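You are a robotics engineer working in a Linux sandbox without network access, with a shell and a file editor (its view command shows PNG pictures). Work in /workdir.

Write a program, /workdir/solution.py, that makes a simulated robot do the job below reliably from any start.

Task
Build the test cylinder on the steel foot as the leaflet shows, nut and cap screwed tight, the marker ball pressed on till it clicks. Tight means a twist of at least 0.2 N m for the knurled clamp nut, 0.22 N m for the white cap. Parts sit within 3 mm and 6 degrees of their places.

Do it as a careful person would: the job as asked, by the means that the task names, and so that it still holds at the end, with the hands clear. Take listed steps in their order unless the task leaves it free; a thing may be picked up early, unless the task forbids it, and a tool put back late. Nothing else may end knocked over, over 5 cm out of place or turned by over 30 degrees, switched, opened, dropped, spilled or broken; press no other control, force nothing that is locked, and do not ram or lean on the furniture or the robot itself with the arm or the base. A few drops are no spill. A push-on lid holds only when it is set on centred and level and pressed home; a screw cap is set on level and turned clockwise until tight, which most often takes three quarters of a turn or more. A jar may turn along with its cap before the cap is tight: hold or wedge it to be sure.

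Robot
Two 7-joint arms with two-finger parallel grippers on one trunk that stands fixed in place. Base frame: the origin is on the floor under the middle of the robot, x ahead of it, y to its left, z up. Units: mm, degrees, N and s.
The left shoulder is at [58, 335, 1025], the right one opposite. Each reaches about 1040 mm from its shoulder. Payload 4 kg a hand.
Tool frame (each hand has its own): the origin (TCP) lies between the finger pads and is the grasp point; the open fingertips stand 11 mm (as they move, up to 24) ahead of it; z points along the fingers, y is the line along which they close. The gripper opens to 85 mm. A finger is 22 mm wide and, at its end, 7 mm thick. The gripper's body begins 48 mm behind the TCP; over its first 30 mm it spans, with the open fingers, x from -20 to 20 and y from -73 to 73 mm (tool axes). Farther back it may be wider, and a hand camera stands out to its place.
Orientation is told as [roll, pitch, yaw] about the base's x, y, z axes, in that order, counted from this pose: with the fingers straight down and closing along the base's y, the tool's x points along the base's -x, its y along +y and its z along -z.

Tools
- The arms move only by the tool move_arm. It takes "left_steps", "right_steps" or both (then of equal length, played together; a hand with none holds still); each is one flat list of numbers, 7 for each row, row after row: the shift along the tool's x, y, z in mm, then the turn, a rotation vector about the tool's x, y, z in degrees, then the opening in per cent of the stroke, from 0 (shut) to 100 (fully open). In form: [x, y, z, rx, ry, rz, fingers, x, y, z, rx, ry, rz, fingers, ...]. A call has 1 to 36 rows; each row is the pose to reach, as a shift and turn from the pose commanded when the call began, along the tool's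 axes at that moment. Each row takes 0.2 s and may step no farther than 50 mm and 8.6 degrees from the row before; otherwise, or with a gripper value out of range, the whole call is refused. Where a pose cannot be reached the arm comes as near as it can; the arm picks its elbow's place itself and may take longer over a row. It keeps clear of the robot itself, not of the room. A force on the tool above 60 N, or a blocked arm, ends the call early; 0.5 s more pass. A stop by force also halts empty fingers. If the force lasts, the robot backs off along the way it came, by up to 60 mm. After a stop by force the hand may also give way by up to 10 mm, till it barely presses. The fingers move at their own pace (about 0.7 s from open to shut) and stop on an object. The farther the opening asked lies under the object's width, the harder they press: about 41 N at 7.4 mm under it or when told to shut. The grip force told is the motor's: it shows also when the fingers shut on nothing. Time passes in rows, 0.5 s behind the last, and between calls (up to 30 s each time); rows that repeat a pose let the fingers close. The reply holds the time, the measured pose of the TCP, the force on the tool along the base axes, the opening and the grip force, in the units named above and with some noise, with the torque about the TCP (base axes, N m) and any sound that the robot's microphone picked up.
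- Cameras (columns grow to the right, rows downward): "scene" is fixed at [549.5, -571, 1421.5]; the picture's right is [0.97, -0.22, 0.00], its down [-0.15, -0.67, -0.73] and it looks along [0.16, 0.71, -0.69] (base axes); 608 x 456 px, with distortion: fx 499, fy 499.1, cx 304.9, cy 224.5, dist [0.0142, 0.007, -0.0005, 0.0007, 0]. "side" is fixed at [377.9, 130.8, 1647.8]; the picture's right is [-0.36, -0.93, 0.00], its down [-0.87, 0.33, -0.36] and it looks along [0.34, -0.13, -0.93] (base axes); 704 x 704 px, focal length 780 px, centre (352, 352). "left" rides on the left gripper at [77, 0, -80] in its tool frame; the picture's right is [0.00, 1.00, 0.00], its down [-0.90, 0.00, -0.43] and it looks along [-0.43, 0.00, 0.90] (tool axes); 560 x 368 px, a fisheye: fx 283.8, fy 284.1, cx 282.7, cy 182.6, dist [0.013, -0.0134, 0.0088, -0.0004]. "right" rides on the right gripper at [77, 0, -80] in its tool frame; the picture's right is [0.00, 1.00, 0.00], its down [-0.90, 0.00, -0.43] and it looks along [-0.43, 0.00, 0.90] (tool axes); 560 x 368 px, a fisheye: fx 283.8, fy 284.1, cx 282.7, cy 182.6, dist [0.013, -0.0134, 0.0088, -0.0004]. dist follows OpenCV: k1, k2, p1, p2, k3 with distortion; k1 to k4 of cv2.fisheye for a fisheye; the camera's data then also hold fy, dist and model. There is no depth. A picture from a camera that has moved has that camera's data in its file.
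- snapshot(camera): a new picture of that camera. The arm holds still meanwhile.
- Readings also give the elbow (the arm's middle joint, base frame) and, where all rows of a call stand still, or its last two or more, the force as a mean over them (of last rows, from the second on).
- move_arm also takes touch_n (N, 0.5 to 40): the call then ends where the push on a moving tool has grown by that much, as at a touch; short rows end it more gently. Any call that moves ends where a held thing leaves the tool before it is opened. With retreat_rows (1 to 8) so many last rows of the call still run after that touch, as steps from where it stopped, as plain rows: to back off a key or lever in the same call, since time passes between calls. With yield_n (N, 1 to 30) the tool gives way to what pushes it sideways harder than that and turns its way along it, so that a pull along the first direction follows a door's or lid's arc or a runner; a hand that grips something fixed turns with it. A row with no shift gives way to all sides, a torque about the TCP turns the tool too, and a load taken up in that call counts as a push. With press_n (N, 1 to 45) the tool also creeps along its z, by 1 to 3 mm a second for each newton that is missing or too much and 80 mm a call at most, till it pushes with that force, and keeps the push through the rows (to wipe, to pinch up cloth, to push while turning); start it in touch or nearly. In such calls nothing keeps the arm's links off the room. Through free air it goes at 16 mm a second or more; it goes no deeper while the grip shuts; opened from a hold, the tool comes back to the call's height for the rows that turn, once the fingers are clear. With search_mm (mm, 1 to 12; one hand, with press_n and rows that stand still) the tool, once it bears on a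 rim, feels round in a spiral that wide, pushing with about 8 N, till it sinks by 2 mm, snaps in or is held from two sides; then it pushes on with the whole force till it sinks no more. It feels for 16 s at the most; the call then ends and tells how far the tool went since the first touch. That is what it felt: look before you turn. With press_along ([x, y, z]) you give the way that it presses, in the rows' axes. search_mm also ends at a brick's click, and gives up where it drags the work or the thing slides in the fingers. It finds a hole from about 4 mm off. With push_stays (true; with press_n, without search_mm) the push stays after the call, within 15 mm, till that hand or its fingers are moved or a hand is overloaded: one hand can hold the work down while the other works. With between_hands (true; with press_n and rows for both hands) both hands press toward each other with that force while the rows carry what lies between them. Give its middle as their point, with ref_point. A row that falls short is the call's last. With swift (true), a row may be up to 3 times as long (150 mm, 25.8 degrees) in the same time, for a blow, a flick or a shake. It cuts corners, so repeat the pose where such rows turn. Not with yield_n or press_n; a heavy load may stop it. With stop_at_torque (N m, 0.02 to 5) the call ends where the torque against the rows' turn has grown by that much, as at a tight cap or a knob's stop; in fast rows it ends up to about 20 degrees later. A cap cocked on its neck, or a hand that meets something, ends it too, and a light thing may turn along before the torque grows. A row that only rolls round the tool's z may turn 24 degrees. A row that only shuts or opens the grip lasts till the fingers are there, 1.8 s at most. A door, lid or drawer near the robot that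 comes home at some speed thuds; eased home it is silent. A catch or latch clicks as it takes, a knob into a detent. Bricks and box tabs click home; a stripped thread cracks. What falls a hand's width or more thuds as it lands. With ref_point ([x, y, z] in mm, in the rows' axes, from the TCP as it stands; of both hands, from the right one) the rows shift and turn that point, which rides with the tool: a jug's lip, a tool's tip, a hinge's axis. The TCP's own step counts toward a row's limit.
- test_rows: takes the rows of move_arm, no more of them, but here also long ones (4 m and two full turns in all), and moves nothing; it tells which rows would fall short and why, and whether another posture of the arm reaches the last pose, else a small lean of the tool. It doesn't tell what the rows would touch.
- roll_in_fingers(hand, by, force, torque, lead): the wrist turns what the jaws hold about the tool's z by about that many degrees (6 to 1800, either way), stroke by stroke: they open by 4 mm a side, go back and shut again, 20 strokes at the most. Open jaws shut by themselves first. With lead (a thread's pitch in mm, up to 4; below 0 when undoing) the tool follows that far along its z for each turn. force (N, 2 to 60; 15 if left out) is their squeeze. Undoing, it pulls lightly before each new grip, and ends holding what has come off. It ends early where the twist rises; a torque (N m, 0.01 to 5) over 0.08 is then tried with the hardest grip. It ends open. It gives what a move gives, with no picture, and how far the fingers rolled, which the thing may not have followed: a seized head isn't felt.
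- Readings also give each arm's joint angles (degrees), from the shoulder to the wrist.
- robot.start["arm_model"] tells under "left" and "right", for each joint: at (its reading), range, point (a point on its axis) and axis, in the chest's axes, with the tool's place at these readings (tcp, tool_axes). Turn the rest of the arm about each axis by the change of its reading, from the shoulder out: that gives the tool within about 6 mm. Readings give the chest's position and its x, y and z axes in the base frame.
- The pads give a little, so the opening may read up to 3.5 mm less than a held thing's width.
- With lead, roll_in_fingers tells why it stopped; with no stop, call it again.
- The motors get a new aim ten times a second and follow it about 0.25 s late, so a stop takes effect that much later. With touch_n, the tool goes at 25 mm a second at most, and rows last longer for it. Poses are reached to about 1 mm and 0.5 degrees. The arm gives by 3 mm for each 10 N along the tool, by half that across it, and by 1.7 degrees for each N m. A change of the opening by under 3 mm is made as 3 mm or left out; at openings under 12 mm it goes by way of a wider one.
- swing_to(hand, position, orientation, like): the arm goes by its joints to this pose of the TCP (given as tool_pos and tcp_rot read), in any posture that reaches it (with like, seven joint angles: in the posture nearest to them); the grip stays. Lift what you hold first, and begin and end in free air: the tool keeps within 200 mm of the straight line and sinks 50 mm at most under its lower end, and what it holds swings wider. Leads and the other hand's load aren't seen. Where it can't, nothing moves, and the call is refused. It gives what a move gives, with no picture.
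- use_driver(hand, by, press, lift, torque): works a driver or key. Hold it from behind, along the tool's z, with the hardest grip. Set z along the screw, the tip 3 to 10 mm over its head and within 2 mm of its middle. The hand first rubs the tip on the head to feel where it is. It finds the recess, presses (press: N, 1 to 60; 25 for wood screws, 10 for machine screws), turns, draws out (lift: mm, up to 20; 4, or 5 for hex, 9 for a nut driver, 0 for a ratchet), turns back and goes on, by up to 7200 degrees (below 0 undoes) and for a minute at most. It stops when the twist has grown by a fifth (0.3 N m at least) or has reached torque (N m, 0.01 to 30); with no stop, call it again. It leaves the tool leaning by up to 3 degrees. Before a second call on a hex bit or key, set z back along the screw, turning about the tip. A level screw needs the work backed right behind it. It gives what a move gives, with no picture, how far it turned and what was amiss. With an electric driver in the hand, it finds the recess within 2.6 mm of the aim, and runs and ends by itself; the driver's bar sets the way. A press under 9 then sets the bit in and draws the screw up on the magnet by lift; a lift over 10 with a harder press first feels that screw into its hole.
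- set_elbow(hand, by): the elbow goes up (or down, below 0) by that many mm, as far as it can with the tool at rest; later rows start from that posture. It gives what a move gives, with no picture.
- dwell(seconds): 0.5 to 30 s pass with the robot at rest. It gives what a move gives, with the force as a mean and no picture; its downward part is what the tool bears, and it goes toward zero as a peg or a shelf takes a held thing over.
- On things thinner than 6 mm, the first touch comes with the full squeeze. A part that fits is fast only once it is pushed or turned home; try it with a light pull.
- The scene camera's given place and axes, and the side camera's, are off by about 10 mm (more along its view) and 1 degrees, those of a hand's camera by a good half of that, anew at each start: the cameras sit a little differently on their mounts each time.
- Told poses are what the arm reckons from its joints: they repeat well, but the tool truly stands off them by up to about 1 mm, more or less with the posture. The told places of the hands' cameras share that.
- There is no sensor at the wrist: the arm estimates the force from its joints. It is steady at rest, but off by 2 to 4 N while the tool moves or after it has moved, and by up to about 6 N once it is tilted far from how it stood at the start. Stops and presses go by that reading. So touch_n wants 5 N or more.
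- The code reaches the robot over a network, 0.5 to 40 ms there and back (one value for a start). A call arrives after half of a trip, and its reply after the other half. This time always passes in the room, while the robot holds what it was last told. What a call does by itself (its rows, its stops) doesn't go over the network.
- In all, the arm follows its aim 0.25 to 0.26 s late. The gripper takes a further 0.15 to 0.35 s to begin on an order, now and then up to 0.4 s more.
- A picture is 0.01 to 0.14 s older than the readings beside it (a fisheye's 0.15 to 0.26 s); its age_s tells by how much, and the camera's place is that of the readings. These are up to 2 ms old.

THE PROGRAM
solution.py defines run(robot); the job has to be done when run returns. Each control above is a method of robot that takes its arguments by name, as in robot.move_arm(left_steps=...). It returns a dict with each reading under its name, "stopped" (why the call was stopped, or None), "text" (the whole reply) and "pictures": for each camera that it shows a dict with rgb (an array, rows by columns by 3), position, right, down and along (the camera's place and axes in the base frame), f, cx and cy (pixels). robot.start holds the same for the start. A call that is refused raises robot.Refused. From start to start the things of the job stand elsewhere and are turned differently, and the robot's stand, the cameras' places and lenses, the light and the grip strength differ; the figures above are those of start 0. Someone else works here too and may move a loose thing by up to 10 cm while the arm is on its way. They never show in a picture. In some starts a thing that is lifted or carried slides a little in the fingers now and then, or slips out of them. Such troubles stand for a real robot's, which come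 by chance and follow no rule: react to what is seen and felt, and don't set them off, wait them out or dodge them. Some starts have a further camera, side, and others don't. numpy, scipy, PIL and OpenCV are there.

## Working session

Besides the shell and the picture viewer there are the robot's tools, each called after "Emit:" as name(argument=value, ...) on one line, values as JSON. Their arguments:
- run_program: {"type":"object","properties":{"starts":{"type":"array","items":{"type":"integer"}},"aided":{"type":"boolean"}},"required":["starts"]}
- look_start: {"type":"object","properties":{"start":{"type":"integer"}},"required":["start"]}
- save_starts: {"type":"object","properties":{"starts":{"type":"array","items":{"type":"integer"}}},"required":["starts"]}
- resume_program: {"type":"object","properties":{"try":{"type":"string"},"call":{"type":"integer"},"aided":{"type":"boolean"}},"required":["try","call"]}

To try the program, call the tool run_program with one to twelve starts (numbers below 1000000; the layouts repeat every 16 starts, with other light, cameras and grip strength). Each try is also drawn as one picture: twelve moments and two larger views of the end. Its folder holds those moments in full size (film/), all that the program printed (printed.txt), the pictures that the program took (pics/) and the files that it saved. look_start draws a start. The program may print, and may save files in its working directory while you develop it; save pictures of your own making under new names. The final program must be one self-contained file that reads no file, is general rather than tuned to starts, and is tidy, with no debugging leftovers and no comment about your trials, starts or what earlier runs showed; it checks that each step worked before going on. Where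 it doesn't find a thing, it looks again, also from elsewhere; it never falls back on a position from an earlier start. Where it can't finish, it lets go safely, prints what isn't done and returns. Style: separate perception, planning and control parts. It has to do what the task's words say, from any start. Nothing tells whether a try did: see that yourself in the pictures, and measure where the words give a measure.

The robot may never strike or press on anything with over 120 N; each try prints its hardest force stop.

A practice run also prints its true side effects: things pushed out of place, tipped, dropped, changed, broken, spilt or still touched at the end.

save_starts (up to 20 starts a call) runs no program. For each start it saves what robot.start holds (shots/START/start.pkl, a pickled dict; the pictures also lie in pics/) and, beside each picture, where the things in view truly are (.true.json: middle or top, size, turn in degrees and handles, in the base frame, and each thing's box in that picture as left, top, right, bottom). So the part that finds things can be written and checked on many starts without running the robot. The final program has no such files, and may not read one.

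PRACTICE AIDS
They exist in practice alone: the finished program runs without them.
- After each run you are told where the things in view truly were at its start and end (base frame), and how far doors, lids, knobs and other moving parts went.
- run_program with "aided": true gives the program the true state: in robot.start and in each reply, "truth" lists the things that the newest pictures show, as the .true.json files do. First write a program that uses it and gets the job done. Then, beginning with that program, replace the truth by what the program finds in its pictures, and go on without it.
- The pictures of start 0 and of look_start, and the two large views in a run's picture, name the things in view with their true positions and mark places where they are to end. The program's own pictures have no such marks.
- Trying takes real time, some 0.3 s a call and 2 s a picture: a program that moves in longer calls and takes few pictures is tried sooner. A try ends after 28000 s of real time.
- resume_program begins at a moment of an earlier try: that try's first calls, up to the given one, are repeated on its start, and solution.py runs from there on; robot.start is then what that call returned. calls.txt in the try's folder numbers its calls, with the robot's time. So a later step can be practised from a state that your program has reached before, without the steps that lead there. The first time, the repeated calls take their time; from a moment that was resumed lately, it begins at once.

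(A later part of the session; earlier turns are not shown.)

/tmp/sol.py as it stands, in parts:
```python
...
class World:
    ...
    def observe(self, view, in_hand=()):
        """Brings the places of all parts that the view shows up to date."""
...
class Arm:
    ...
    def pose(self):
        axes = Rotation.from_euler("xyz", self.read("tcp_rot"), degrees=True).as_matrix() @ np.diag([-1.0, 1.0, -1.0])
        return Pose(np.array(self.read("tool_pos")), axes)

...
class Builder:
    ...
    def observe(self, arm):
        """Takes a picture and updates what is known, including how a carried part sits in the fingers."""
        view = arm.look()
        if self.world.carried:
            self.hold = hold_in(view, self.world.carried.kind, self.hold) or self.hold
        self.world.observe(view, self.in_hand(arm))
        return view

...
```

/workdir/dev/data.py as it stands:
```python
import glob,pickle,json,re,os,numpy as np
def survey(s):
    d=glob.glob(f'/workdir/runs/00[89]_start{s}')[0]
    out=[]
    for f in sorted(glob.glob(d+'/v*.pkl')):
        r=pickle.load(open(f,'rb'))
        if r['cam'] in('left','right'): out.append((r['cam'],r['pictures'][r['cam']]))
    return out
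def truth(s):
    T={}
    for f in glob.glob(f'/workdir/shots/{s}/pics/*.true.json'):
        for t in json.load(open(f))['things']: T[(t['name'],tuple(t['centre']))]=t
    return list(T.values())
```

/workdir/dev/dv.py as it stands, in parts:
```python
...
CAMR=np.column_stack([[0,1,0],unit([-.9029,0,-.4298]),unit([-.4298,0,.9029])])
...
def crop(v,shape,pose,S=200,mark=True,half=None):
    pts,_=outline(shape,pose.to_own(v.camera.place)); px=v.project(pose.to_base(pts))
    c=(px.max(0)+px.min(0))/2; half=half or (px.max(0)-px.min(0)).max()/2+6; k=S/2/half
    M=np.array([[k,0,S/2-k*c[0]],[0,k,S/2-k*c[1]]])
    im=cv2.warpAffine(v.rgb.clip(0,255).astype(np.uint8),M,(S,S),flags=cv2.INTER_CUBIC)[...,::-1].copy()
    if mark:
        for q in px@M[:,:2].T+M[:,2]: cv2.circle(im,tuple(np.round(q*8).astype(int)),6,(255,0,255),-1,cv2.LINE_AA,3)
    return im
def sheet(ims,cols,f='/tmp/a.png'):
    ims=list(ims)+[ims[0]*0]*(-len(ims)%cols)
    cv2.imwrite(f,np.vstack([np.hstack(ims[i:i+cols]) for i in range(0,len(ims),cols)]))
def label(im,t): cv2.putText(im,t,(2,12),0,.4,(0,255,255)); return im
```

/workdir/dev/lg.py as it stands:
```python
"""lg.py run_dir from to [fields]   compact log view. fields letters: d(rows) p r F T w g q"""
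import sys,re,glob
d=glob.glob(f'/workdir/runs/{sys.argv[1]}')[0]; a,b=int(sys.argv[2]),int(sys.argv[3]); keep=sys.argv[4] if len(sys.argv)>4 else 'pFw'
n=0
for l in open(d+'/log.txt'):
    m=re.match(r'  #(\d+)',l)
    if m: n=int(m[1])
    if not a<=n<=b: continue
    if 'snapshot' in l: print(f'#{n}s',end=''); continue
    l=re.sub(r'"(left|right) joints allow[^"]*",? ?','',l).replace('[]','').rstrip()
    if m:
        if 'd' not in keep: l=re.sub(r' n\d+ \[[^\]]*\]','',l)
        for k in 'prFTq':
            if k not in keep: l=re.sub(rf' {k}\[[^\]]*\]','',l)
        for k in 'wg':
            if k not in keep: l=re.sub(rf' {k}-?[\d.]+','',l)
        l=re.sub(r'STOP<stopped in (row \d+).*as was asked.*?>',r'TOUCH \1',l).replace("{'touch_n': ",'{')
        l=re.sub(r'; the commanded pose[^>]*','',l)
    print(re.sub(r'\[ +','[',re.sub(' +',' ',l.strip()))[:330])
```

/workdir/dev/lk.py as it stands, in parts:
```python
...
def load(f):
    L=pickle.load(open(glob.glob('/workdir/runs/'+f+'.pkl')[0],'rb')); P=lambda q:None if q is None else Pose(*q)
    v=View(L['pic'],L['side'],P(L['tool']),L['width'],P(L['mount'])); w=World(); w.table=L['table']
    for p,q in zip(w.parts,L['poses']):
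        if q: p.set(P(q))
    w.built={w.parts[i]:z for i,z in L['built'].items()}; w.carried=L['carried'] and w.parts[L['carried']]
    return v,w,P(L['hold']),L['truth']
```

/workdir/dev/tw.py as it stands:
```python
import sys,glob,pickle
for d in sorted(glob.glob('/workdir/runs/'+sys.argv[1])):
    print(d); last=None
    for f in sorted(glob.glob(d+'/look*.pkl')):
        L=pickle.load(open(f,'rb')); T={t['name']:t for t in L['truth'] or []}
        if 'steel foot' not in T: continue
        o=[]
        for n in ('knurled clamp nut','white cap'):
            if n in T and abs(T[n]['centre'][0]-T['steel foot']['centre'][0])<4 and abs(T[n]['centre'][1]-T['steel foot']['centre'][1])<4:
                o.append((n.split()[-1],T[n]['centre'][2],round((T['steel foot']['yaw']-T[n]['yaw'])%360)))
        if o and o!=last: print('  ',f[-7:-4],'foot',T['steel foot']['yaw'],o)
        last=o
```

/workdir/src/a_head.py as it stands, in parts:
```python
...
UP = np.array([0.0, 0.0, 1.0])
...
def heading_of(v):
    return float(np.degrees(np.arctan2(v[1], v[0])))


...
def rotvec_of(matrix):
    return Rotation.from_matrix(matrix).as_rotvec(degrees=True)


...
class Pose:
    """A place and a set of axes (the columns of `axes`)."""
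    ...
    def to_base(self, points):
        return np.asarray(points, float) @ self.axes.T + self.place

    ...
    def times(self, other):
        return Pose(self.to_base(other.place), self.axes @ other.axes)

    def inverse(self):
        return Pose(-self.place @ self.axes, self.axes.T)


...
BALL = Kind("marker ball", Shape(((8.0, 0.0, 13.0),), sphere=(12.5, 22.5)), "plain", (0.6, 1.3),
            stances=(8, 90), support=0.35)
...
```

```bash
cd /workdir && python3 dev/st.py '014*' && python3 dev/tw.py '014*'
```

```text
014_start1 grip 27.6 minq2 9 maxq 155 nudges {'mar@318': 4} | bra-0.7 whi+0.7 red-1.9 blu-1.4 bla-1.0 bra-1.2 knu+6.2 knuT-1.5 woo-1.0 whi+1.8 whiT-0.7 mar+0.3
     #315 hold mar d[ 1.6 0.3 -4.2] a2.0; #330 it doesn't go on; #353 snap; #360 swing
014_start11 grip 36.4 minq2 10 maxq 121 nudges {} | bra-1.2 whi+1.5 red-1.2 blu-1.6 bla-1.5 bra-2.0 knu+5.3 knuT-2.2 woo-2.1 whi+2.5 whiT-1.7 mar+0.1
     #221 hold woo d[-3.7 -0.5 2.9] a0.3; #296 short; #298 swing; #310 hold mar d[ 1. -0.4 -3.4] a2.4; #312 it met nothing where it should have come to ; #314 short; #316 swing; #331 hold mar NONE; #334 hold mar d[ 0.9 1.3 -4.1] a2.2; #336 it met nothing where it should have come to ; #350 hold mar d[-6.5 0.6 5.6] a0.7; #355 it met nothing where it should have come to ; #376 snap; #383 swing
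014_start2 grip 30.5 minq2 11 maxq 170 nudges {'red@67': 7, 'mar@358': 2} | bra+0.5 whi+0.8 red-1.6 blu-1.3 bla+0.4 bra-1.5 knu+6.1 knuT-1.4 woo-0.3 whi+1.5 whiT-1.1 mar-0.4
     #295 swing; #363 snap
014_start5 grip 32.4 minq2 12 maxq 142 nudges {'red@67': 3} | bra-0.7 whi+0.4 red-1.5 blu-1.7 bla+0.4 bra-1.1 knu+5.6 knuT-0.7 woo-0.3 whi+1.7 whiT-1.3 mar+0.2
     #145 hold knu d[-5.1 0.1 5.1] a0.7; #241  the held thing left the tool; #242 the part slipped from the right hand; #329 snap; #336 swing
/workdir/runs/014_start1
   140 foot -101.0 [('nut', 908.0, 29)]
   146 foot -101.0 [('nut', 880.0, 29)]
   220 foot -102.0 [('nut', 872.0, 56)]
   250 foot -102.0 [('nut', 872.0, 56), ('cap', 918.0, 204)]
   256 foot -102.0 [('nut', 872.0, 56), ('cap', 905.0, 204)]
   265 foot -101.0 [('nut', 872.0, 57), ('cap', 905.0, 205)]
   305 foot -102.0 [('nut', 872.0, 57), ('cap', 902.0, 242)]
   337 foot -103.0 [('nut', 872.0, 56), ('cap', 902.0, 242)]
/workdir/runs/014_start11
   140 foot -98.0 [('nut', 908.0, 316)]
   146 foot -98.0 [('nut', 880.0, 317)]
   208 foot -96.0 [('nut', 872.0, 359)]
   240 foot -96.0 [('nut', 872.0, 359), ('cap', 918.0, 43)]
   246 foot -96.0 [('nut', 872.0, 359), ('cap', 905.0, 43)]
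   295 foot -94.0 [('nut', 872.0, 359), ('cap', 902.0, 84)]
   343 foot -95.0 [('nut', 872.0, 358), ('cap', 902.0, 84)]
/workdir/runs/014_start2
   157 foot 10.0 [('nut', 909.0, 143)]
   163 foot 10.0 [('nut', 880.0, 143)]
   255 foot 10.0 [('nut', 872.0, 187)]
   286 foot 10.0 [('nut', 872.0, 187), ('cap', 917.0, 108)]
   292 foot 10.0 [('nut', 872.0, 187), ('cap', 905.0, 108)]
   305 foot 9.0 [('nut', 872.0, 186), ('cap', 905.0, 108)]
   345 foot 10.0 [('nut', 872.0, 187), ('cap', 902.0, 147)]
   367 foot 9.0 [('nut', 872.0, 186), ('cap', 902.0, 147)]
/workdir/runs/014_start5
   145 foot 101.0 [('nut', 908.0, 131)]
   151 foot 101.0 [('nut', 880.0, 129)]
   216 foot 102.0 [('nut', 872.0, 161)]
   258 foot 102.0 [('nut', 872.0, 161), ('cap', 917.0, 36)]
   264 foot 102.0 [('nut', 872.0, 161), ('cap', 905.0, 36)]
   273 foot 103.0 [('nut', 872.0, 161), ('cap', 905.0, 37)]
   313 foot 103.0 [('nut', 872.0, 161), ('cap', 902.0, 77)]
```

View /workdir/runs/014_start11/film.png

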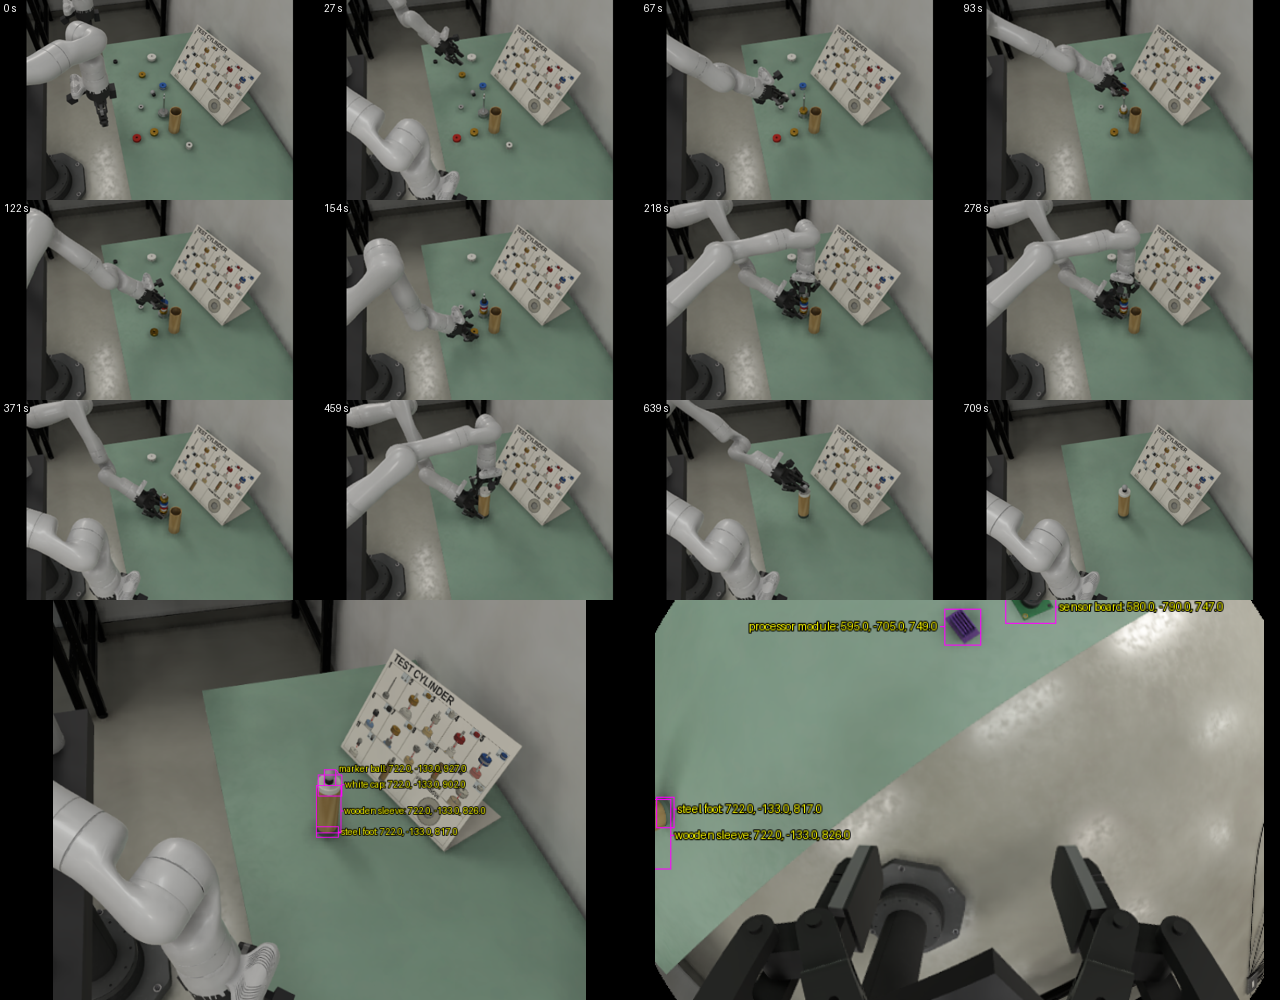

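```bash
cd /workdir && python3 dev/lg.py 014_start11 295 382 prFw | cut -c1-220
```

```text
#295sobserve 0.0s steel:[722.6 -132.9 816.1] err[-0.4 0.1 -0.9]
find_on_foot 0.0s over seat -1.7 [722.8 -133.1 899.9] err[-0.2 -0.1 -2.1]
>let_go
>mount marker ball
>pick marker ball
>approach marker ball
>grasp_on marker ball
>outline_of left
#296 t=565.1 | l p[687.4,-22.3,898.5] r[0.3,7.3,-128.4] F[-0.2,-0.9,0.3] w42.9 ['left hand out of reach, approached as far as the arm can: row 14 (row 14: joint 4 at its end (1 is at the shoulder); short by 3.0 mm and 4.
#297 t=568.3 | l p[556.2,52.9,1129.7] r[-0.2,25.0,150.1] F[-2.1,-0.5,0.0] w42.9
#298 t=571.6 swing_to{'hand': 'left', 'position': [556.320758932838, 52.74955692525015, 1129.7], 'orientation': [-0.0599999816767953, 25.000056232427852, 150.21849841423239], 'like': [29.714109835411257, 40, 0, 90, 0, 20
#299 t=576.2 | l p[705.4,14.0,867.3] r[0.1,-14.1,-80.2] F[-1.1,0.3,-1.4] w42.9
#300sobserve 0.0s steel:[723.5 -137.2 816.1] err[0.5 -4.2 -0.9] MOVED marker:[707.7 3. 751.4] err[1.7 -3. -0.6]
#301 t=577.6 | l p[706.1,11.2,802.0] r[0.0,-14.0,-79.8] F[-0.8,0.2,0.2] w42.9
#302sobserve 0.0s steel:[724. -136.7 816.1] err[1. -3.7 -0.9] marker:[708. 3. 751.4] err[2. -3. -0.6]
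#303 t=579.8 {8.0} | l p[706.5,11.4,766.6] r[0.0,-14.0,-79.8] F[0.0,-0.6,0.4] w42.9
#304 t=581.7 | l p[706.5,11.1,767.1] r[0.0,-14.1,-79.4] F[0.7,-1.7,-0.4] w24.9
#305 t=582.6 | l p[705.9,11.5,826.6] r[0.0,-14.0,-79.4] F[0.2,-1.0,-1.3] w24.9
>line_up marker ball
>outline_of left
#306 t=587.7 | l p[634.3,-72.8,972.5] r[-0.1,45.2,144.5] F[-1.3,0.8,0.5] w24.9
#307shold_in d[0.4 0.2 0.3] a0.0 [642.1 -78.6 957.5] err[-0.9 -0.6 -2.5]
observe 0.0s steel:[723. -133.8 816.1] err[-0. -0.8 -0.9]
#308 t=589.4 | l p[711.2,-125.1,964.7] r[-0.6,68.0,143.7] F[-3.0,1.1,2.6] w24.9
#309 t=590.7 | l p[711.2,-125.2,951.6] r[-0.6,67.9,143.8] F[-2.0,0.3,3.7] w24.9
#310shold_in d[1. -0.4 -3.4] a2.4 [721.4 -132.6 943.8] err[-1.6 0.4 0.8]
>lower marker ball
#311 t=591.5 | l p[712.0,-125.9,950.9] r[3.0,70.0,147.5] F[-3.0,-1.4,3.0] w24.9
#312 t=595.4 {22.0} | l p[717.8,-129.5,927.1] r[2.8,72.2,147.3] F[-0.7,-1.5,23.2] w24.9
<lower TROUBLE it met nothing where it should have come to rest
<mount TROUBLE it met nothing where it should have come to rest
>let_go
>outline_of left
#313 t=596.3 | l p[713.5,-127.7,936.9] r[3.0,69.9,147.5] F[-2.7,1.8,2.3] w24.9
>set_down
>outline_of left
#314 t=600.6 | l p[704.7,-49.2,958.7] r[1.2,27.9,-140.3] F[-0.8,0.0,2.4] w24.9 ['left hand out of reach, approached as far as the arm can: row 15 (row 15: joint 4 at its end (1 is at the shoulder); short by 5.0 mm and 7.
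#315 t=603.8 | l p[550.9,43.5,1130.2] r[0.1,24.9,148.9] F[-1.3,0.2,0.2] w24.9
#316 t=606.9 swing_to{'hand': 'left', 'position': [550.9087909277716, 43.25651428644399, 1130.05], 'orientation': [0.02996024093564815, 24.96996032880706, 149.06718090857316], 'like': [30.81317918552361, 40, 0, 90, 0, 20
#317 t=611.6 | l p[700.5,21.1,810.8] r[0.3,-11.9,-71.3] F[-0.5,-0.5,-0.6] w24.9
#318 t=614.5 {7.0} | l p[699.6,20.2,766.6] r[0.2,-12.0,-71.3] F[-0.6,0.1,0.3] w24.9 TOUCH row 12
>release
#319 t=615.6 | l p[699.6,20.2,766.5] r[0.2,-12.0,-71.3] F[-0.5,-0.1,-0.3] w41.7
#320 t=616.9 | l p[699.1,20.6,866.4] r[0.2,-11.9,-71.3] F[-0.2,-0.1,-1.2] w41.7
>mount marker ball
>pick marker ball
>approach marker ball
>grasp_on marker ball
>outline_of left
#321 t=617.9 | l p[699.3,22.6,866.8] r[0.0,-13.8,-72.2] F[0.0,-1.2,-0.2] w41.7
#322sobserve 0.1s marker:[706.7 -10. 751.4] err[1.7 -1. -0.6] MOVED
>grasp_on marker ball
>outline_of left
#323 t=619.1 | l p[705.9,-1.1,866.7] r[-0.1,-13.9,-86.0] F[-1.1,0.9,-0.5] w41.7
#324sobserve 0.0s steel:[723.1 -134.8 816.1] err[1.1 -1.8 -0.9] marker:[706. -10.4 751.4] err[1. -1.4 -0.6]
#325 t=620.5 | l p[705.6,-2.8,803.0] r[0.2,-14.1,-85.1] F[-0.6,-1.2,-0.6] w41.7
#326sobserve 0.0s steel:[723.7 -135.1 816.1] err[1.7 -2.1 -0.9] marker:[706.1 -10.7 751.4] err[1.1 -1.7 -0.6]
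#327 t=622.7 {8.0} | l p[705.4,-2.2,766.2] r[0.1,-14.1,-86.1] F[0.1,-1.1,0.5] w41.7
#328 t=624.0 | l p[705.4,-2.3,766.6] r[0.1,-14.1,-86.1] F[-0.1,-1.1,0.5] w24.9
#329 t=625.0 | l p[704.8,-2.3,826.2] r[0.1,-14.0,-86.1] F[-1.3,-0.8,-0.5] w24.9
>line_up marker ball
>outline_of left
#330 t=630.1 | l p[634.3,-71.0,973.3] r[0.3,44.9,144.7] F[-1.4,0.0,1.0] w24.9
#331shold_in NONE
observe 0.0s steel:[722.5 -133.8 816.1] err[0.5 -0.8 -0.9]
#332 t=631.9 | l p[711.5,-125.5,964.8] r[0.4,67.8,145.0] F[-2.6,-0.3,2.1] w24.9
#333 t=633.2 | l p[711.5,-126.1,952.5] r[0.4,67.7,145.0] F[-2.8,0.7,2.6] w24.9
#334shold_in d[0.9 1.3 -4.1] a2.2 [719.2 -132.5 944.3] err[-0.8 0.5 0.3]
>lower marker ball
#335 t=634.0 | l p[714.5,-128.0,952.8] r[-4.1,67.0,140.9] F[-3.2,-0.7,3.3] w24.9
#336 t=637.9 {22.0} | l p[719.5,-131.8,926.0] r[-4.5,68.8,140.4] F[1.0,-0.5,19.8] w24.9
<lower TROUBLE it met nothing where it should have come to rest
<mount TROUBLE it met nothing where it should have come to rest
>let_go
>outline_of left
#337 t=639.4 | l p[715.7,-128.9,934.5] r[-4.3,66.8,140.6] F[-2.6,0.2,1.5] w24.9
>set_down
>outline_of left
#338 t=642.1 | l p[671.3,5.4,810.8] r[-4.1,66.8,147.9] F[-3.4,0.7,1.7] w24.9
#339 t=645.2 {7.0} | l p[671.9,4.9,760.4] r[-4.4,66.8,147.6] F[-3.5,-0.1,4.3] w24.9 TOUCH row 12
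>release
#340 t=647.4 | l p[671.8,4.9,759.9] r[-4.4,66.9,147.6] F[-4.5,0.5,5.4] w41.7
#341 t=648.8 | l p[671.4,5.5,859.7] r[-4.4,66.6,147.6] F[-3.7,1.6,3.0] w41.7
>mount marker ball
>pick marker ball
>approach marker ball
>grasp_on marker ball
>outline_of left
#342 t=650.4 | l p[671.7,4.5,871.5] r[-0.2,45.0,151.2] F[-0.6,0.6,0.5] w41.7
#343sobserve 0.0s steel:[722.3 -134.3 816.1] err[0.3 -1.3 -0.9] marker:[677.7 1. 757.1] err[5.7 -3. 5.1]
#344 t=651.8 | l p[669.6,5.8,807.1] r[-0.2,45.0,151.2] F[-1.4,1.2,0.7] w41.7
#345sobserve 0.0s steel:[721.7 -134.5 816.1] err[-0.3 -1.5 -0.9] marker:[677. 1.4 757.1] err[5. -2.6 5.1]
#346 t=654.0 {8.0} | l p[668.3,6.5,771.2] r[-0.2,44.9,151.2] F[-0.9,0.3,2.3] w41.7
#347 t=655.7 | l p[668.2,6.1,771.5] r[-0.3,45.0,151.7] F[-1.8,0.0,1.7] w24.9
#348 t=656.6 | l p[667.6,6.2,831.6] r[-0.3,44.9,151.6] F[-1.8,0.7,1.0] w24.9
>line_up marker ball
>outline_of left
#349 t=658.3 | l p[632.6,-70.6,969.4] r[0.2,45.3,144.8] F[-1.1,0.7,2.3] w24.9
#350shold_in d[-6.5 0.6 5.6] a0.7 [640.1 -76.6 946.5] err[4.1 -3.6 -3.5]
observe 0.0s steel:[722.6 -133.5 816.1] err[0.6 -0.5 -0.9]
#351 t=659.9 | l p[715.9,-127.7,976.5] r[-0.6,45.4,144.3] F[-1.3,0.3,2.2] w24.9
#352 t=661.1 | l p[714.9,-127.5,964.4] r[-0.7,45.4,144.2] F[-1.2,1.0,-0.2] w24.9
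#353shold_in d[-0. -0. -0.] a0.0 [722.6 -133.3 941.5] err[3.6 -3.3 -3.5]
>lower marker ball
#354 t=661.9 | l p[715.0,-127.5,964.6] r[-0.7,45.4,144.2] F[-1.2,1.0,0.0] w24.9
#355 t=665.6 {22.0} | l p[718.6,-130.9,936.6] r[-1.1,47.2,143.9] F[1.7,-1.8,14.9] w24.9
<lower TROUBLE it met nothing where it should have come to rest
<mount TROUBLE it met nothing where it should have come to rest
>let_go
>outline_of left
#356 t=666.5 | l p[715.2,-127.1,951.3] r[-1.1,45.3,144.0] F[-1.0,0.1,0.9] w24.9
>set_down
>outline_of left
#357 t=669.1 | l p[672.6,3.1,825.0] r[-0.6,45.6,150.9] F[-2.8,-0.2,1.1] w24.9
#358 t=672.0 {7.0} | l p[672.7,4.0,766.2] r[-0.6,45.7,150.9] F[-3.2,-0.1,3.6] w24.9
>release
#359 t=673.1 | l p[672.1,4.6,765.6] r[-1.1,45.6,150.6] F[-1.2,1.4,1.1] w40.8
#360 t=674.4 | l p[671.8,4.2,866.3] r[-1.1,45.6,150.6] F[-1.4,-0.3,0.5] w40.8
>mount marker ball
>pick marker ball
>approach marker ball
>grasp_on marker ball
>outline_of left
#361 t=675.5 | l p[672.6,4.1,871.8] r[-0.2,45.3,151.2] F[-3.2,-0.4,2.4] w43.5
#362sobserve 0.1s steel:[722.7 -134.6 816.1] err[0.7 -1.6 -0.9] marker:[654.5 14.7 751.4] err[0.5 -0.3 -0.6] MOVED
>grasp_on marker ball
>outline_of left
#363 t=678.2 | l p[659.0,11.9,865.3] r[0.0,-0.1,149.0] F[-1.6,-0.9,-0.3] w43.5
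#364sobserve 0.0s marker:[654.6 14.5 751.4] err[0.6 -0.5 -0.6]
#365 t=679.6 | l p[658.2,12.0,801.4] r[0.0,-0.1,149.1] F[-0.4,-0.8,0.3] w43.5
#366sobserve 0.0s marker:[653.4 14.3 751.4] err[-0.6 -0.7 -0.6]
#367 t=681.8 {8.0} | l p[658.2,11.8,765.5] r[0.0,-0.2,148.6] F[-0.5,-0.1,-0.1] w43.5
#368 t=683.1 | l p[658.2,11.8,765.6] r[0.0,-0.2,148.6] F[-0.7,0.2,-0.4] w24.9
#369 t=684.0 | l p[657.5,11.3,826.2] r[0.0,-0.1,148.6] F[-0.4,-0.6,-1.3] w24.9
>line_up marker ball
>outline_of left
#370 t=686.8 | l p[632.3,-70.5,971.5] r[0.0,45.1,144.4] F[-1.4,-0.4,1.4] w24.9
#371shold_in d[-0.4 0.4 -0.3] a0.0 [636.8 -74.2 957.6] err[-0.2 -0.2 -0.4]
observe 0.0s steel:[722.4 -133.8 816.1] err[0.4 -0.8 -0.9]
#372 t=688.8 | l p[712.3,-125.8,961.9] r[1.4,81.8,145.9] F[-3.5,0.9,1.6] w24.9
#373 t=690.1 | l p[712.4,-125.8,950.3] r[1.3,81.9,145.9] F[-4.3,0.6,1.4] w24.9
#374shold_in d[-0.2 0.2 -0.2] a0.0 [722.4 -133.7 942.5] err[0.4 -0.7 -0.5]
>lower marker ball
#375 t=690.9 | l p[712.3,-125.8,950.4] r[1.3,81.8,145.8] F[-4.4,0.6,1.5] w24.9
#376 t=694.6 {22.0} | l p[714.7,-127.0,932.8] r[-1.4,84.2,143.2] F[-5.7,2.4,2.7] w24.9 TOUCH row 16 ['heard: snap']
>release
#377 t=695.9 | l p[715.3,-127.7,932.5] r[-1.4,84.2,143.2] F[-3.3,1.2,1.8] w41.7
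>outline_of left
#378 t=696.8 | l p[713.1,-125.8,977.3] r[0.3,84.0,144.9] F[-3.0,0.0,0.6] w41.7
>inspect marker ball
>outline_of left
#379 t=699.0 | l p[662.6,-90.7,982.8] r[-0.3,46.7,144.6] F[-0.7,-0.4,0.6] w50.4
#380sobserve 0.0s steel:[722.2 -133.7 816.1] err[0.2 -0.7 -0.9]
find_on_foot 0.0s over seat 0.1 [722.1 -133.8 926.3] err[0.1 -0.8 -0.7]
>finish
>let_go
>park left
>outline_of left
#381 t=703.8 | l p[464.8,614.8,986.6] r[1.3,10.5,-144.9] F[-0.9,-1.1,0.0] w50.4
#382 t=705.2 | l p[530.9,660.5,1130.4] r[-0.4,24.8,-145.4] F[0.5,-0.5,0.0] w50.4
```

```bash
cd /workdir && python3 dev/lg.py 014_start1 306 358 prFw | cut -c1-220; cat dev/lk.py dev/dv.py
```

```text
#306 t=577.6 | r p[462.1,-616.2,1001.2] r[-0.1,10.0,145.2] F[-1.9,0.1,-1.0] w66.3
>outline_of left
#307 t=581.0 | l p[651.0,244.6,866.2] r[0.1,0.1,122.9] F[-0.7,0.1,-0.4] w43.1
#308sobserve 0.0s marker:[647.8 247.3 751.2] err[-0.2 0.3 -0.8]
#309 t=582.4 | l p[650.9,243.3,801.6] r[-0.2,-0.2,124.6] F[-0.8,-1.0,0.2] w43.1
#310sobserve 0.0s marker:[647. 247.2 751.2] err[-1. 0.2 -0.8]
#311 t=584.5 {8.0} | l p[649.6,243.7,765.3] r[-0.2,-0.2,124.5] F[0.6,0.7,-0.3] w43.1
#312 t=586.1 | l p[649.8,243.9,765.3] r[0.2,0.0,124.6] F[-0.4,-0.3,-1.2] w24.8
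#313 t=587.1 | l p[649.4,244.1,826.3] r[0.2,0.0,124.6] F[1.6,1.2,-0.1] w24.8
>line_up marker ball
>outline_of left
#314 t=590.0 | l p[550.6,113.5,971.3] r[-0.1,44.9,155.7] F[-0.4,1.3,-0.6] w24.8
#315shold_in d[1.6 0.3 -4.2] a2.0 [555.4 110.8 962. ] err[-0.6 -0.2 3. ]
observe 0.0s steel:[651. 68. 815.9] err[-0. 0. -1.1]
#316 t=592.1 | l p[642.3,71.9,958.1] r[8.0,83.9,163.9] F[-1.0,0.7,1.2] w24.8
#317 t=593.4 | l p[642.4,72.1,945.6] r[3.6,84.0,159.5] F[-0.8,0.6,2.0] w24.8
#318shold_in d[-0.1 -0.2 -0.1] a0.0 [651.5 67.7 941.7] err[-2.5 0.7 1.7]
>lower marker ball
#319 t=594.2 | l p[642.4,72.2,945.8] r[3.5,84.0,159.4] F[-0.7,0.7,1.8] w24.8
#320 t=597.8 {22.0} | l p[647.2,70.3,924.0] r[6.4,86.2,162.4] F[-0.3,-0.9,2.0] w24.8 TOUCH row 16
#321 t=598.5 | l p[647.5,70.3,930.1] r[6.6,86.2,162.6] F[-0.2,-1.7,-0.1] w24.8
#322 t=599.2 | l p[642.3,72.7,929.6] r[3.8,83.9,159.8] F[1.6,-0.6,2.4] w24.8
#323 t=602.2 {30.0} | l p[648.4,69.9,923.8] r[6.7,86.5,162.8] F[0.5,-0.8,3.4] w24.8 TOUCH row 12
#324 t=603.0 | l p[648.4,70.2,927.9] r[6.8,86.4,162.8] F[-0.4,-0.7,-0.4] w24.8
#325 t=603.9 | l p[641.3,72.0,929.3] r[5.1,83.9,161.2] F[1.0,-1.0,1.9] w24.8
#326 t=607.1 {30.0} | l p[648.5,68.2,921.5] r[4.5,87.1,160.7] F[1.4,0.1,1.8] w24.8 TOUCH row 13
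#327 t=607.8 | l p[648.3,68.4,925.6] r[4.1,87.0,160.3] F[-0.1,0.4,-0.5] w24.8
#328 t=608.5 | l p[641.6,74.3,927.2] r[7.4,84.0,163.2] F[-0.3,-0.8,0.2] w24.8
#329 t=611.4 {30.0} | l p[646.6,71.4,921.3] r[6.7,87.1,162.8] F[0.4,-0.2,0.7] w24.8 TOUCH row 12
#330 t=612.1 | l p[646.6,71.5,925.5] r[6.7,87.1,162.8] F[-1.1,0.0,-0.6] w24.8
<lower TROUBLE it doesn't go on
<mount TROUBLE it doesn't go on
>let_go
>outline_of left
#331 t=613.0 | l p[647.1,72.1,982.2] r[7.0,87.0,163.0] F[-0.1,-0.4,-0.4] w24.8
>set_down
>outline_of left
#332 t=617.6 | l p[637.1,240.8,807.3] r[0.1,1.8,170.8] F[-0.1,0.0,0.3] w24.8
#333 t=620.3 {7.0} | l p[637.6,241.2,764.5] r[0.2,1.8,170.8] F[-1.3,-1.1,2.4] w24.8 TOUCH row 11
>release
#334 t=621.4 | l p[637.6,241.2,764.5] r[0.2,1.8,170.8] F[-0.7,-1.0,1.7] w40.9
#335 t=622.7 | l p[637.2,241.0,864.4] r[0.2,1.8,170.8] F[-0.2,0.1,-0.4] w40.9
>mount marker ball
>pick marker ball
>approach marker ball
>grasp_on marker ball
>outline_of left
#336 t=624.1 | l p[639.9,240.8,865.5] r[-0.1,0.3,170.3] F[0.0,-0.2,0.4] w44.0
#337sobserve 0.1s steel:[651.3 66. 815.9] err[-0.7 -1. -1.1] marker:[662.1 235.6 751.2] err[0.1 -0.4 -0.8] MOVED
>grasp_on marker ball
>outline_of left
#338 t=628.8 | l p[653.9,236.7,865.1] r[0.2,0.0,-43.4] F[-0.2,0.1,-1.5] w44.0
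#339 t=630.5 | l p[657.6,236.4,865.6] r[0.0,0.1,-6.6] F[0.3,-0.8,0.1] w44.0
#340sobserve 0.0s steel:[651.8 65.8 815.9] err[-0.2 -1.2 -1.1] marker:[662.2 235.1 751.2] err[0.2 -0.9 -0.8]
#341 t=631.9 | l p[656.8,236.0,801.5] r[-0.2,0.2,-7.3] F[-0.1,-0.1,0.3] w44.0
#342sobserve 0.0s steel:[651.7 65.3 815.9] err[-0.3 -1.7 -1.1] marker:[662.1 234.7 751.2] err[0.1 -1.3 -0.8]
#343 t=634.2 {8.0} | l p[657.2,235.0,765.4] r[-0.1,0.2,-7.8] F[-0.8,-0.7,0.3] w44.0
#344 t=635.5 | l p[657.2,235.0,765.5] r[-0.1,0.2,-8.2] F[0.2,-1.3,0.0] w24.8
#345 t=636.5 | l p[657.4,235.9,825.9] r[-0.1,0.2,-8.2] F[-0.7,-0.4,-0.5] w24.8
>line_up marker ball
>outline_of left
#346 t=641.4 | l p[577.3,140.8,935.0] r[0.1,34.0,-154.9] F[0.8,0.8,-1.2] w24.8
#347 t=643.8 | l p[551.6,111.0,971.6] r[-0.3,45.1,155.7] F[-1.1,-0.7,-0.5] w24.8
#348shold_in d[-0.8 0.1 -0.7] a0.0 [556.7 108.7 957.9] err[-0.3 0.7 -1.1]
observe 0.0s steel:[651.6 67.5 815.9] err[-0.4 0.5 -1.1]
#349 t=645.8 | l p[640.0,72.7,961.1] r[-3.1,82.2,152.6] F[-1.3,-0.1,1.8] w24.8
#350 t=646.9 | l p[640.1,72.7,949.4] r[-2.4,82.1,153.2] F[-0.5,0.2,2.6] w24.8
#351shold_in d[-0.1 0.6 -0.1] a0.0 [651.3 66.9 941.7] err[0.3 -0.1 -0.3]
>lower marker ball
#352 t=647.6 | l p[640.5,73.6,949.6] r[-2.3,82.2,153.3] F[-0.5,-0.5,2.2] w24.8
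#353 t=650.9 {22.0} | l p[641.6,72.5,931.2] r[1.6,84.1,157.1] F[-1.3,-0.9,-1.4] w24.8 TOUCH row 13 ['heard: snap']
>release
#354 t=652.1 | l p[642.5,72.0,932.2] r[1.6,84.1,157.2] F[-1.2,-0.4,0.4] w40.9
>outline_of left
#355 t=653.0 | l p[640.5,73.3,977.0] r[1.5,84.0,157.1] F[-0.4,0.7,0.4] w40.9
>inspect marker ball
>outline_of left
#356 t=655.2 | l p[583.7,98.3,983.9] r[0.4,46.7,156.2] F[-1.0,-0.1,0.5] w49.9
#357sobserve 0.0s steel:[651.6 67. 815.9] err[-0.4 0. -1.1]
find_on_foot 0.0s over seat 0.3 [651.6 67.1 926.2] err[-0.4 0.1 -0.8]
>finish
>let_go
>park left
>outline_of left
#358 t=658.4 | l p[458.4,614.8,993.1] r[0.9,10.3,-144.8] F[-0.8,-1.4,0.3] w49.9
import sys; sys.path.insert(0,'/workdir/dev')
from dv import *
def load(f):
    L=pickle.load(open(glob.glob('/workdir/runs/'+f+'.pkl')[0],'rb')); P=lambda q:None if q is None else Pose(*q)
    v=View(L['pic'],L['side'],P(L['tool']),L['width'],P(L['mount'])); w=World(); w.table=L['table']
    for p,q in zip(w.parts,L['poses']):
        if q: p.set(P(q))
    w.built={w.parts[i]:z for i,z in L['built'].items()}; w.carried=L['carried'] and w.parts[L['carried']]
    return v,w,P(L['hold']),L['truth']
import sys,glob,importlib,types; sys.path.insert(0,'/workdir/dev')
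from data import *
import cv2
src=''.join(open(f).read() for f in sorted(glob.glob('/workdir/src/[a-z]_*.py')))
open('/tmp/sol.py','w').write(src); sys.path.insert(0,'/tmp')
from sol import *
import sol
np.set_printoptions(precision=2,suppress=True,linewidth=200)
KN={k.name:k for k in KINDS}
CAMR=np.column_stack([[0,1,0],unit([-.9029,0,-.4298]),unit([-.4298,0,.9029])])
def mkview(h,p,w=85,corr=NO_CORRECTION):
    R=Rotation.from_matrix(np.column_stack([p['right'],p['down'],p['along']])).as_matrix()@CAMR.T
    return View(p,h,Pose(np.array(p['position'])-R@[77,0,-80],R),w,corr)
def crop(v,shape,pose,S=200,mark=True,half=None):
    pts,_=outline(shape,pose.to_own(v.camera.place)); px=v.project(pose.to_base(pts))
    c=(px.max(0)+px.min(0))/2; half=half or (px.max(0)-px.min(0)).max()/2+6; k=S/2/half
    M=np.array([[k,0,S/2-k*c[0]],[0,k,S/2-k*c[1]]])
    im=cv2.warpAffine(v.rgb.clip(0,255).astype(np.uint8),M,(S,S),flags=cv2.INTER_CUBIC)[...,::-1].copy()
    if mark:
        for q in px@M[:,:2].T+M[:,2]: cv2.circle(im,tuple(np.round(q*8).astype(int)),6,(255,0,255),-1,cv2.LINE_AA,3)
    return im
def sheet(ims,cols,f='/tmp/a.png'):
    ims=list(ims)+[ims[0]*0]*(-len(ims)%cols)
    cv2.imwrite(f,np.vstack([np.hstack(ims[i:i+cols]) for i in range(0,len(ims),cols)]))
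def label(im,t): cv2.putText(im,t,(2,12),0,.4,(0,255,255)); return im
```

```bash
cd /workdir && python3 dev/lg.py 014_start11 296 327 q | grep '^#[0-9]* t' | cut -c1-100; cat > /tmp/t.py <<'E'
import sys; sys.path.insert(0,'/workdir/dev')
from lk import *
ims=[]
for n in (300,302,307,310,324,326,331,334,343,350):
    v,w,h,T=load(f'014_start11/look{n}')
    tb=[t for t in T if t['name']=='marker ball'][0]
    ball=w.parts[-1]
    print(n,tb['centre'],tb.get('yaw'),tb.get('size'), [k for k in tb])
    if w.carried: pose=v.tool.times(h)
    else:
        w.observe(v); pose=ball.pose
    print('   est',pose.to_base(17.5*UP),heading_of(pose.axes[:,2]),pose.axes[2,2])
    ims.append(label(crop(v,BALL.shape,pose,240,half=45 if n in(300,324,343) else 70),str(n)))
sheet(ims,5)
E
python3 /tmp/t.py
```

```text
#296 t=565.1 | l q[34 74 62 2 -54 103 -82] ['left hand out of reach, approached as far as the arm ca
#297 t=568.3 | l q[65 22 56 77 -26 66 20]
#298 t=571.6 swing_to{'hand': 'left', 'position': [556.320758932838, 52.74955692525015, 1129.7], 'or
#299 t=576.2 | l q[25 61 14 40 -25 73 -113]
#301 t=577.6 | l q[25 65 13 44 -26 66 -111]
#303 t=579.8 {8.0} | l q[25 67 12 46 -27 62 -110]
#304 t=581.7 | l q[25 67 13 46 -27 62 -110]
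#305 t=582.6 | l q[25 63 13 43 -26 69 -112]
#306 t=587.7 | l q[31 33 -5 93 16 9 -14]
#308 t=589.4 | l q[41 46 10 94 10 -28 -14]
#309 t=590.7 | l q[41 47 10 94 9 -29 -14]
#311 t=591.5 | l q[41 48 10 95 8 -33 -14]
#312 t=595.4 {22.0} | l q[41 52 11 94 6 -39 -13]
#313 t=596.3 | l q[41 50 10 94 7 -34 -14]
#314 t=600.6 | l q[43 72 65 2 -37 99 -74] ['left hand out of reach, approached as far as the arm can
#315 t=603.8 | l q[64 21 52 77 -24 66 19]
#316 t=606.9 swing_to{'hand': 'left', 'position': [550.9087909277716, 43.25651428644399, 1130.05], '
#317 t=611.6 | l q[28 62 18 49 -28 64 -119]
#318 t=614.5 {7.0} | l q[28 65 17 51 -28 60 -117] TOUCH row 12
#319 t=615.6 | l q[28 65 17 51 -28 60 -117]
#320 t=616.9 | l q[28 59 18 45 -26 71 -121]
#321 t=617.9 | l q[27 58 17 47 -28 69 -118]
#323 t=619.1 | l q[25 64 14 34 -26 78 -109]
#325 t=620.5 | l q[26 67 14 40 -27 69 -107]
#327 t=622.7 {8.0} | l q[26 69 13 41 -27 66 -105]
300 [706.0, 6.0, 752.0] -83.0 [25.0, 25.0, 35.0] ['name', 'centre', 'size', 'yaw', 'tilt', 'foot_top_z']
   est [707.69   2.99 751.44] 100.1677784977789 0.13917310096006538
302 [706.0, 6.0, 752.0] -83.0 [25.0, 25.0, 35.0] ['name', 'centre', 'size', 'yaw', 'tilt', 'foot_top_z']
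   est [707.95   3.05 751.44] 100.5748986632707 0.13917310096006538
307 [643.0, -78.0, 960.0] 134.0 [25.0, 25.0, 35.0] ['name', 'centre', 'size', 'yaw', 'tilt', 'foot_top_z']
   est [641.88 -78.17 957.47] -35.66190238136115 0.922537070430449
310 [723.0, -133.0, 943.0] 135.0 [25.0, 25.0, 35.0] ['name', 'centre', 'size', 'yaw', 'tilt', 'foot_top_z']
   est [ 723.12 -133.94  941.55] -125.89464249367276 0.9999904357013363
324 [705.0, -9.0, 752.0] -134.0 [25.0, 25.0, 35.0] ['name', 'centre', 'size', 'yaw', 'tilt', 'foot_top_z']
   est [705.99 -10.42 751.44] 94.87146641903838 0.13917310096006547
326 [705.0, -9.0, 752.0] -134.0 [25.0, 25.0, 35.0] ['name', 'centre', 'size', 'yaw', 'tilt', 'foot_top_z']
   est [706.08 -10.71 751.44] 93.77138361152193 0.13917310096006547
331 [640.0, -75.0, 961.0] 128.0 [25.0, 25.0, 35.0] ['name', 'centre', 'size', 'yaw', 'tilt', 'foot_top_z']
   est [641.31 -76.06 958.26] -35.433390533005195 0.9205065875972781
334 [720.0, -133.0, 944.0] 129.0 [25.0, 25.0, 35.0] ['name', 'centre', 'size', 'yaw', 'tilt', 'foot_top_z']
   est [ 722.75 -134.1   941.98] -39.153166414146874 0.9999938978074953
343 [672.0, 4.0, 752.0] 103.0 [25.0, 25.0, 35.0] ['name', 'centre', 'size', 'yaw', 'tilt', 'foot_top_z']
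   est [677.72   1.03 757.14] 177.02188856187504 1.0
350 [636.0, -73.0, 950.0] 91.0 [25.0, 25.0, 35.0] ['name', 'centre', 'size', 'yaw', 'tilt', 'foot_top_z']
   est [640.78 -76.47 955.09] 95.01229978295449 0.9999673537252163
```

View /tmp/a.png

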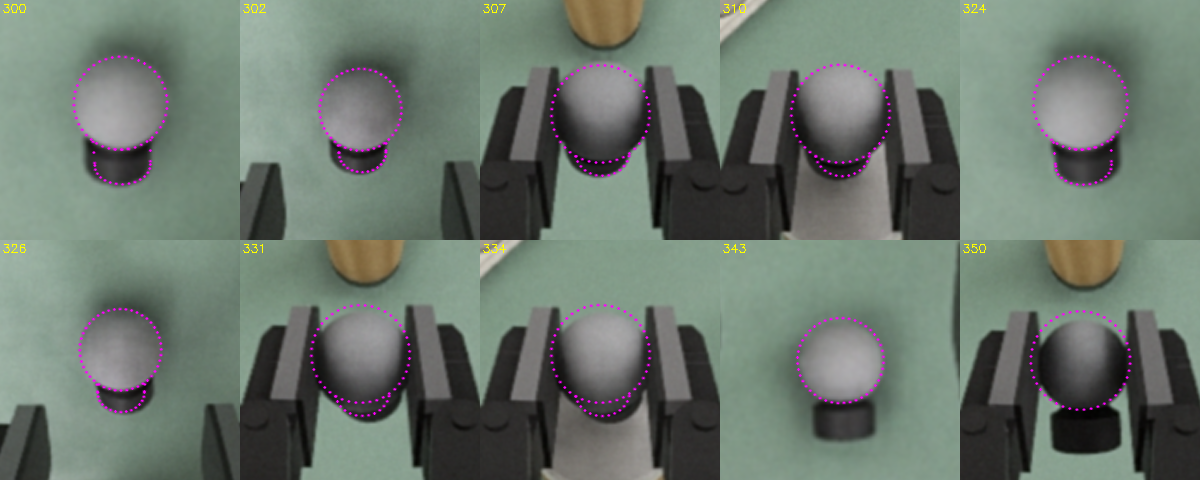

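```bash
cd /workdir && cat > /tmp/t.py <<'E'
import sys; sys.path.insert(0,'/workdir/dev')
from lk import *
for n in (283,295,300,302,307,310,322,324,326,331,334,343,345,350,362,364,366):
    try: v,w,h,T=load(f'014_start11/look{n}')
    except: continue
    L=pickle.load(open(f'/workdir/runs/014_start11/look{n}.pkl','rb'))
    rel=v.tool.inverse().times(v.told)
    tb=[t for t in T if t['name']=='marker ball']
    print(n,v.side,rel.place,rotvec_of(CAMR.T@rel.axes),L['pic'].get('age_s'),tb and tb[0]['tilt'], L['mount'][0],rotvec_of(L['mount'][1]))
E
python3 /tmp/t.py; cat dev/data.py | head -40
```

```text
295 left [ 77.71   0.08 -79.28] [ 0.01 -0.05  0.01] 0.237 82 [ 2.9   0.65 -3.51] [0.14 0.03 0.7 ]
300 left [ 76.3    0.54 -79.59] [-0.02  0.07  0.04] 0.258 82 [ 2.9   0.65 -3.51] [0.14 0.03 0.7 ]
302 left [ 76.3    0.43 -79.62] [-0.04  0.07  0.04] 0.252 82 [ 2.9   0.65 -3.51] [0.14 0.03 0.7 ]
307 left [ 77.87   0.15 -79.11] [-0.07 -0.11 -0.04] 0.236 22 [ 2.9   0.65 -3.51] [0.14 0.03 0.7 ]
310 left [ 77.22   0.19 -79.1 ] [-0.04 -0.06  0.05] 0.231 4 [ 2.9   0.65 -3.51] [0.14 0.03 0.7 ]
322 left [ 76.68   0.39 -79.59] [-0.03  0.04  0.06] 0.238 81 [ 2.9   0.65 -3.51] [0.14 0.03 0.7 ]
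324 left [ 76.47   0.58 -79.71] [-0.04  0.04  0.05] 0.246 81 [ 2.9   0.65 -3.51] [0.14 0.03 0.7 ]
326 left [ 76.6    0.78 -79.66] [-0.04  0.03  0.  ] 0.241 81 [ 2.9   0.65 -3.51] [0.14 0.03 0.7 ]
331 left [ 77.42   0.22 -79.27] [ 0.01 -0.1  -0.03] 0.227 18 [ 2.9   0.65 -3.51] [0.14 0.03 0.7 ]
334 left [ 77.2    0.26 -79.26] [-0.05 -0.05  0.04] 0.228 7 [ 2.9   0.65 -3.51] [0.14 0.03 0.7 ]
343 left [ 77.51   0.49 -79.18] [-0.05 -0.09 -0.02] 0.257 81 [ 2.9   0.65 -3.51] [0.14 0.03 0.7 ]
345 left [ 77.45   0.36 -79.38] [-0.05 -0.1  -0.  ] 0.252 81 [ 2.9   0.65 -3.51] [0.14 0.03 0.7 ]
350 left [ 77.34   0.16 -79.23] [-0.05 -0.06 -0.  ] 0.226 81 [ 2.9   0.65 -3.51] [0.14 0.03 0.7 ]
362 left [ 77.77   0.1  -79.08] [-0.02 -0.05  0.06] 0.252 81 [ 2.9   0.65 -3.51] [0.14 0.03 0.7 ]
364 left [ 77.64  -0.07 -79.84] [ 0.02 -0.05 -0.06] 0.232 81 [ 2.9   0.65 -3.51] [0.14 0.03 0.7 ]
366 left [ 77.84  -0.17 -79.94] [ 0.   -0.07 -0.03] 0.226 81 [ 2.9   0.65 -3.51] [0.14 0.03 0.7 ]
import glob,pickle,json,re,os,numpy as np
def survey(s):
    d=glob.glob(f'/workdir/runs/00[89]_start{s}')[0]
    out=[]
    for f in sorted(glob.glob(d+'/v*.pkl')):
        r=pickle.load(open(f,'rb'))
        if r['cam'] in('left','right'): out.append((r['cam'],r['pictures'][r['cam']]))
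    return out
def truth(s):
    T={}
    for f in glob.glob(f'/workdir/shots/{s}/pics/*.true.json'):
        for t in json.load(open(f))['things']: T[(t['name'],tuple(t['centre']))]=t
    return list(T.values())
```

```bash
cd /workdir && cat > /tmp/t.py <<'E'
import sys; sys.path.insert(0,'/workdir/dev')
from lk import *
for run in ('014_start11','014_start1','014_start2','014_start5'):
  R={'left':[], 'right':[]}
  for f in sorted(glob.glob(f'/workdir/runs/{run}/look*.pkl')):
    L=pickle.load(open(f,'rb')); tool=Pose(*L['tool']); d=np.array(L['pic']['position'])-tool.to_base([77,0,-80])
    R[L['side']].append((f[-7:-4],d,tool))
  for s,r in R.items():
    D=np.array([x[1] for x in r]); A=np.vstack([np.hstack([np.eye(3),x[2].axes]) for x in r])
    x=np.linalg.lstsq(A,D.ravel(),rcond=None)[0]
    print(run,s,len(r),'mean',D.mean(0),'sd',D.std(0),'fit base,tool',x,'res',(D.ravel()-A@x).reshape(-1,3).std(0))
E
python3 /tmp/t.py
```

```text
014_start11 left 39 mean [ 0.61 -0.55 -0.13] sd [0.16 0.2  0.11] fit base,tool [ 0.55 -0.46 -0.02 -0.    0.06  0.15] res [0.16 0.18 0.11]
014_start11 right 43 mean [-0.68  0.82 -0.85] sd [0.15 0.16 0.15] fit base,tool [-0.69  0.89 -0.87  0.    0.08 -0.02] res [0.15 0.16 0.15]
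014_start1 left 33 mean [-0.13 -0.63 -0.15] sd [0.21 0.17 0.12] fit base,tool [-0.06 -0.68 -0.14 -0.1  -0.02 -0.06] res [0.21 0.16 0.13]
014_start1 right 40 mean [ 0.25  0.79 -0.76] sd [0.2  0.17 0.19] fit base,tool [ 0.28  0.9  -0.9   0.04  0.09 -0.16] res [0.19 0.17 0.19]
014_start2 left 62 mean [ 0.19  0.72 -0.13] sd [0.17 0.17 0.17] fit base,tool [ 0.16  0.74  0.04 -0.1   0.02  0.15] res [0.17 0.16 0.17]
014_start2 right 10 mean [-0.3  -0.91 -0.83] sd [0.08 0.21 0.2 ] fit base,tool [-0.32 -0.89 -0.76 -0.06  0.03  0.05] res [0.09 0.21 0.2 ]
014_start5 left 8 mean [ 0.53 -0.56 -0.2 ] sd [0.19 0.17 0.17] fit base,tool [ 0.52 -0.56  0.07 -0.12  0.02  0.26] res [0.16 0.17 0.17]
014_start5 right 64 mean [-0.46  0.88 -0.85] sd [0.18 0.17 0.19] fit base,tool [-0.44  0.87 -0.64 -0.17 -0.03  0.14] res [0.17 0.17 0.19]
```

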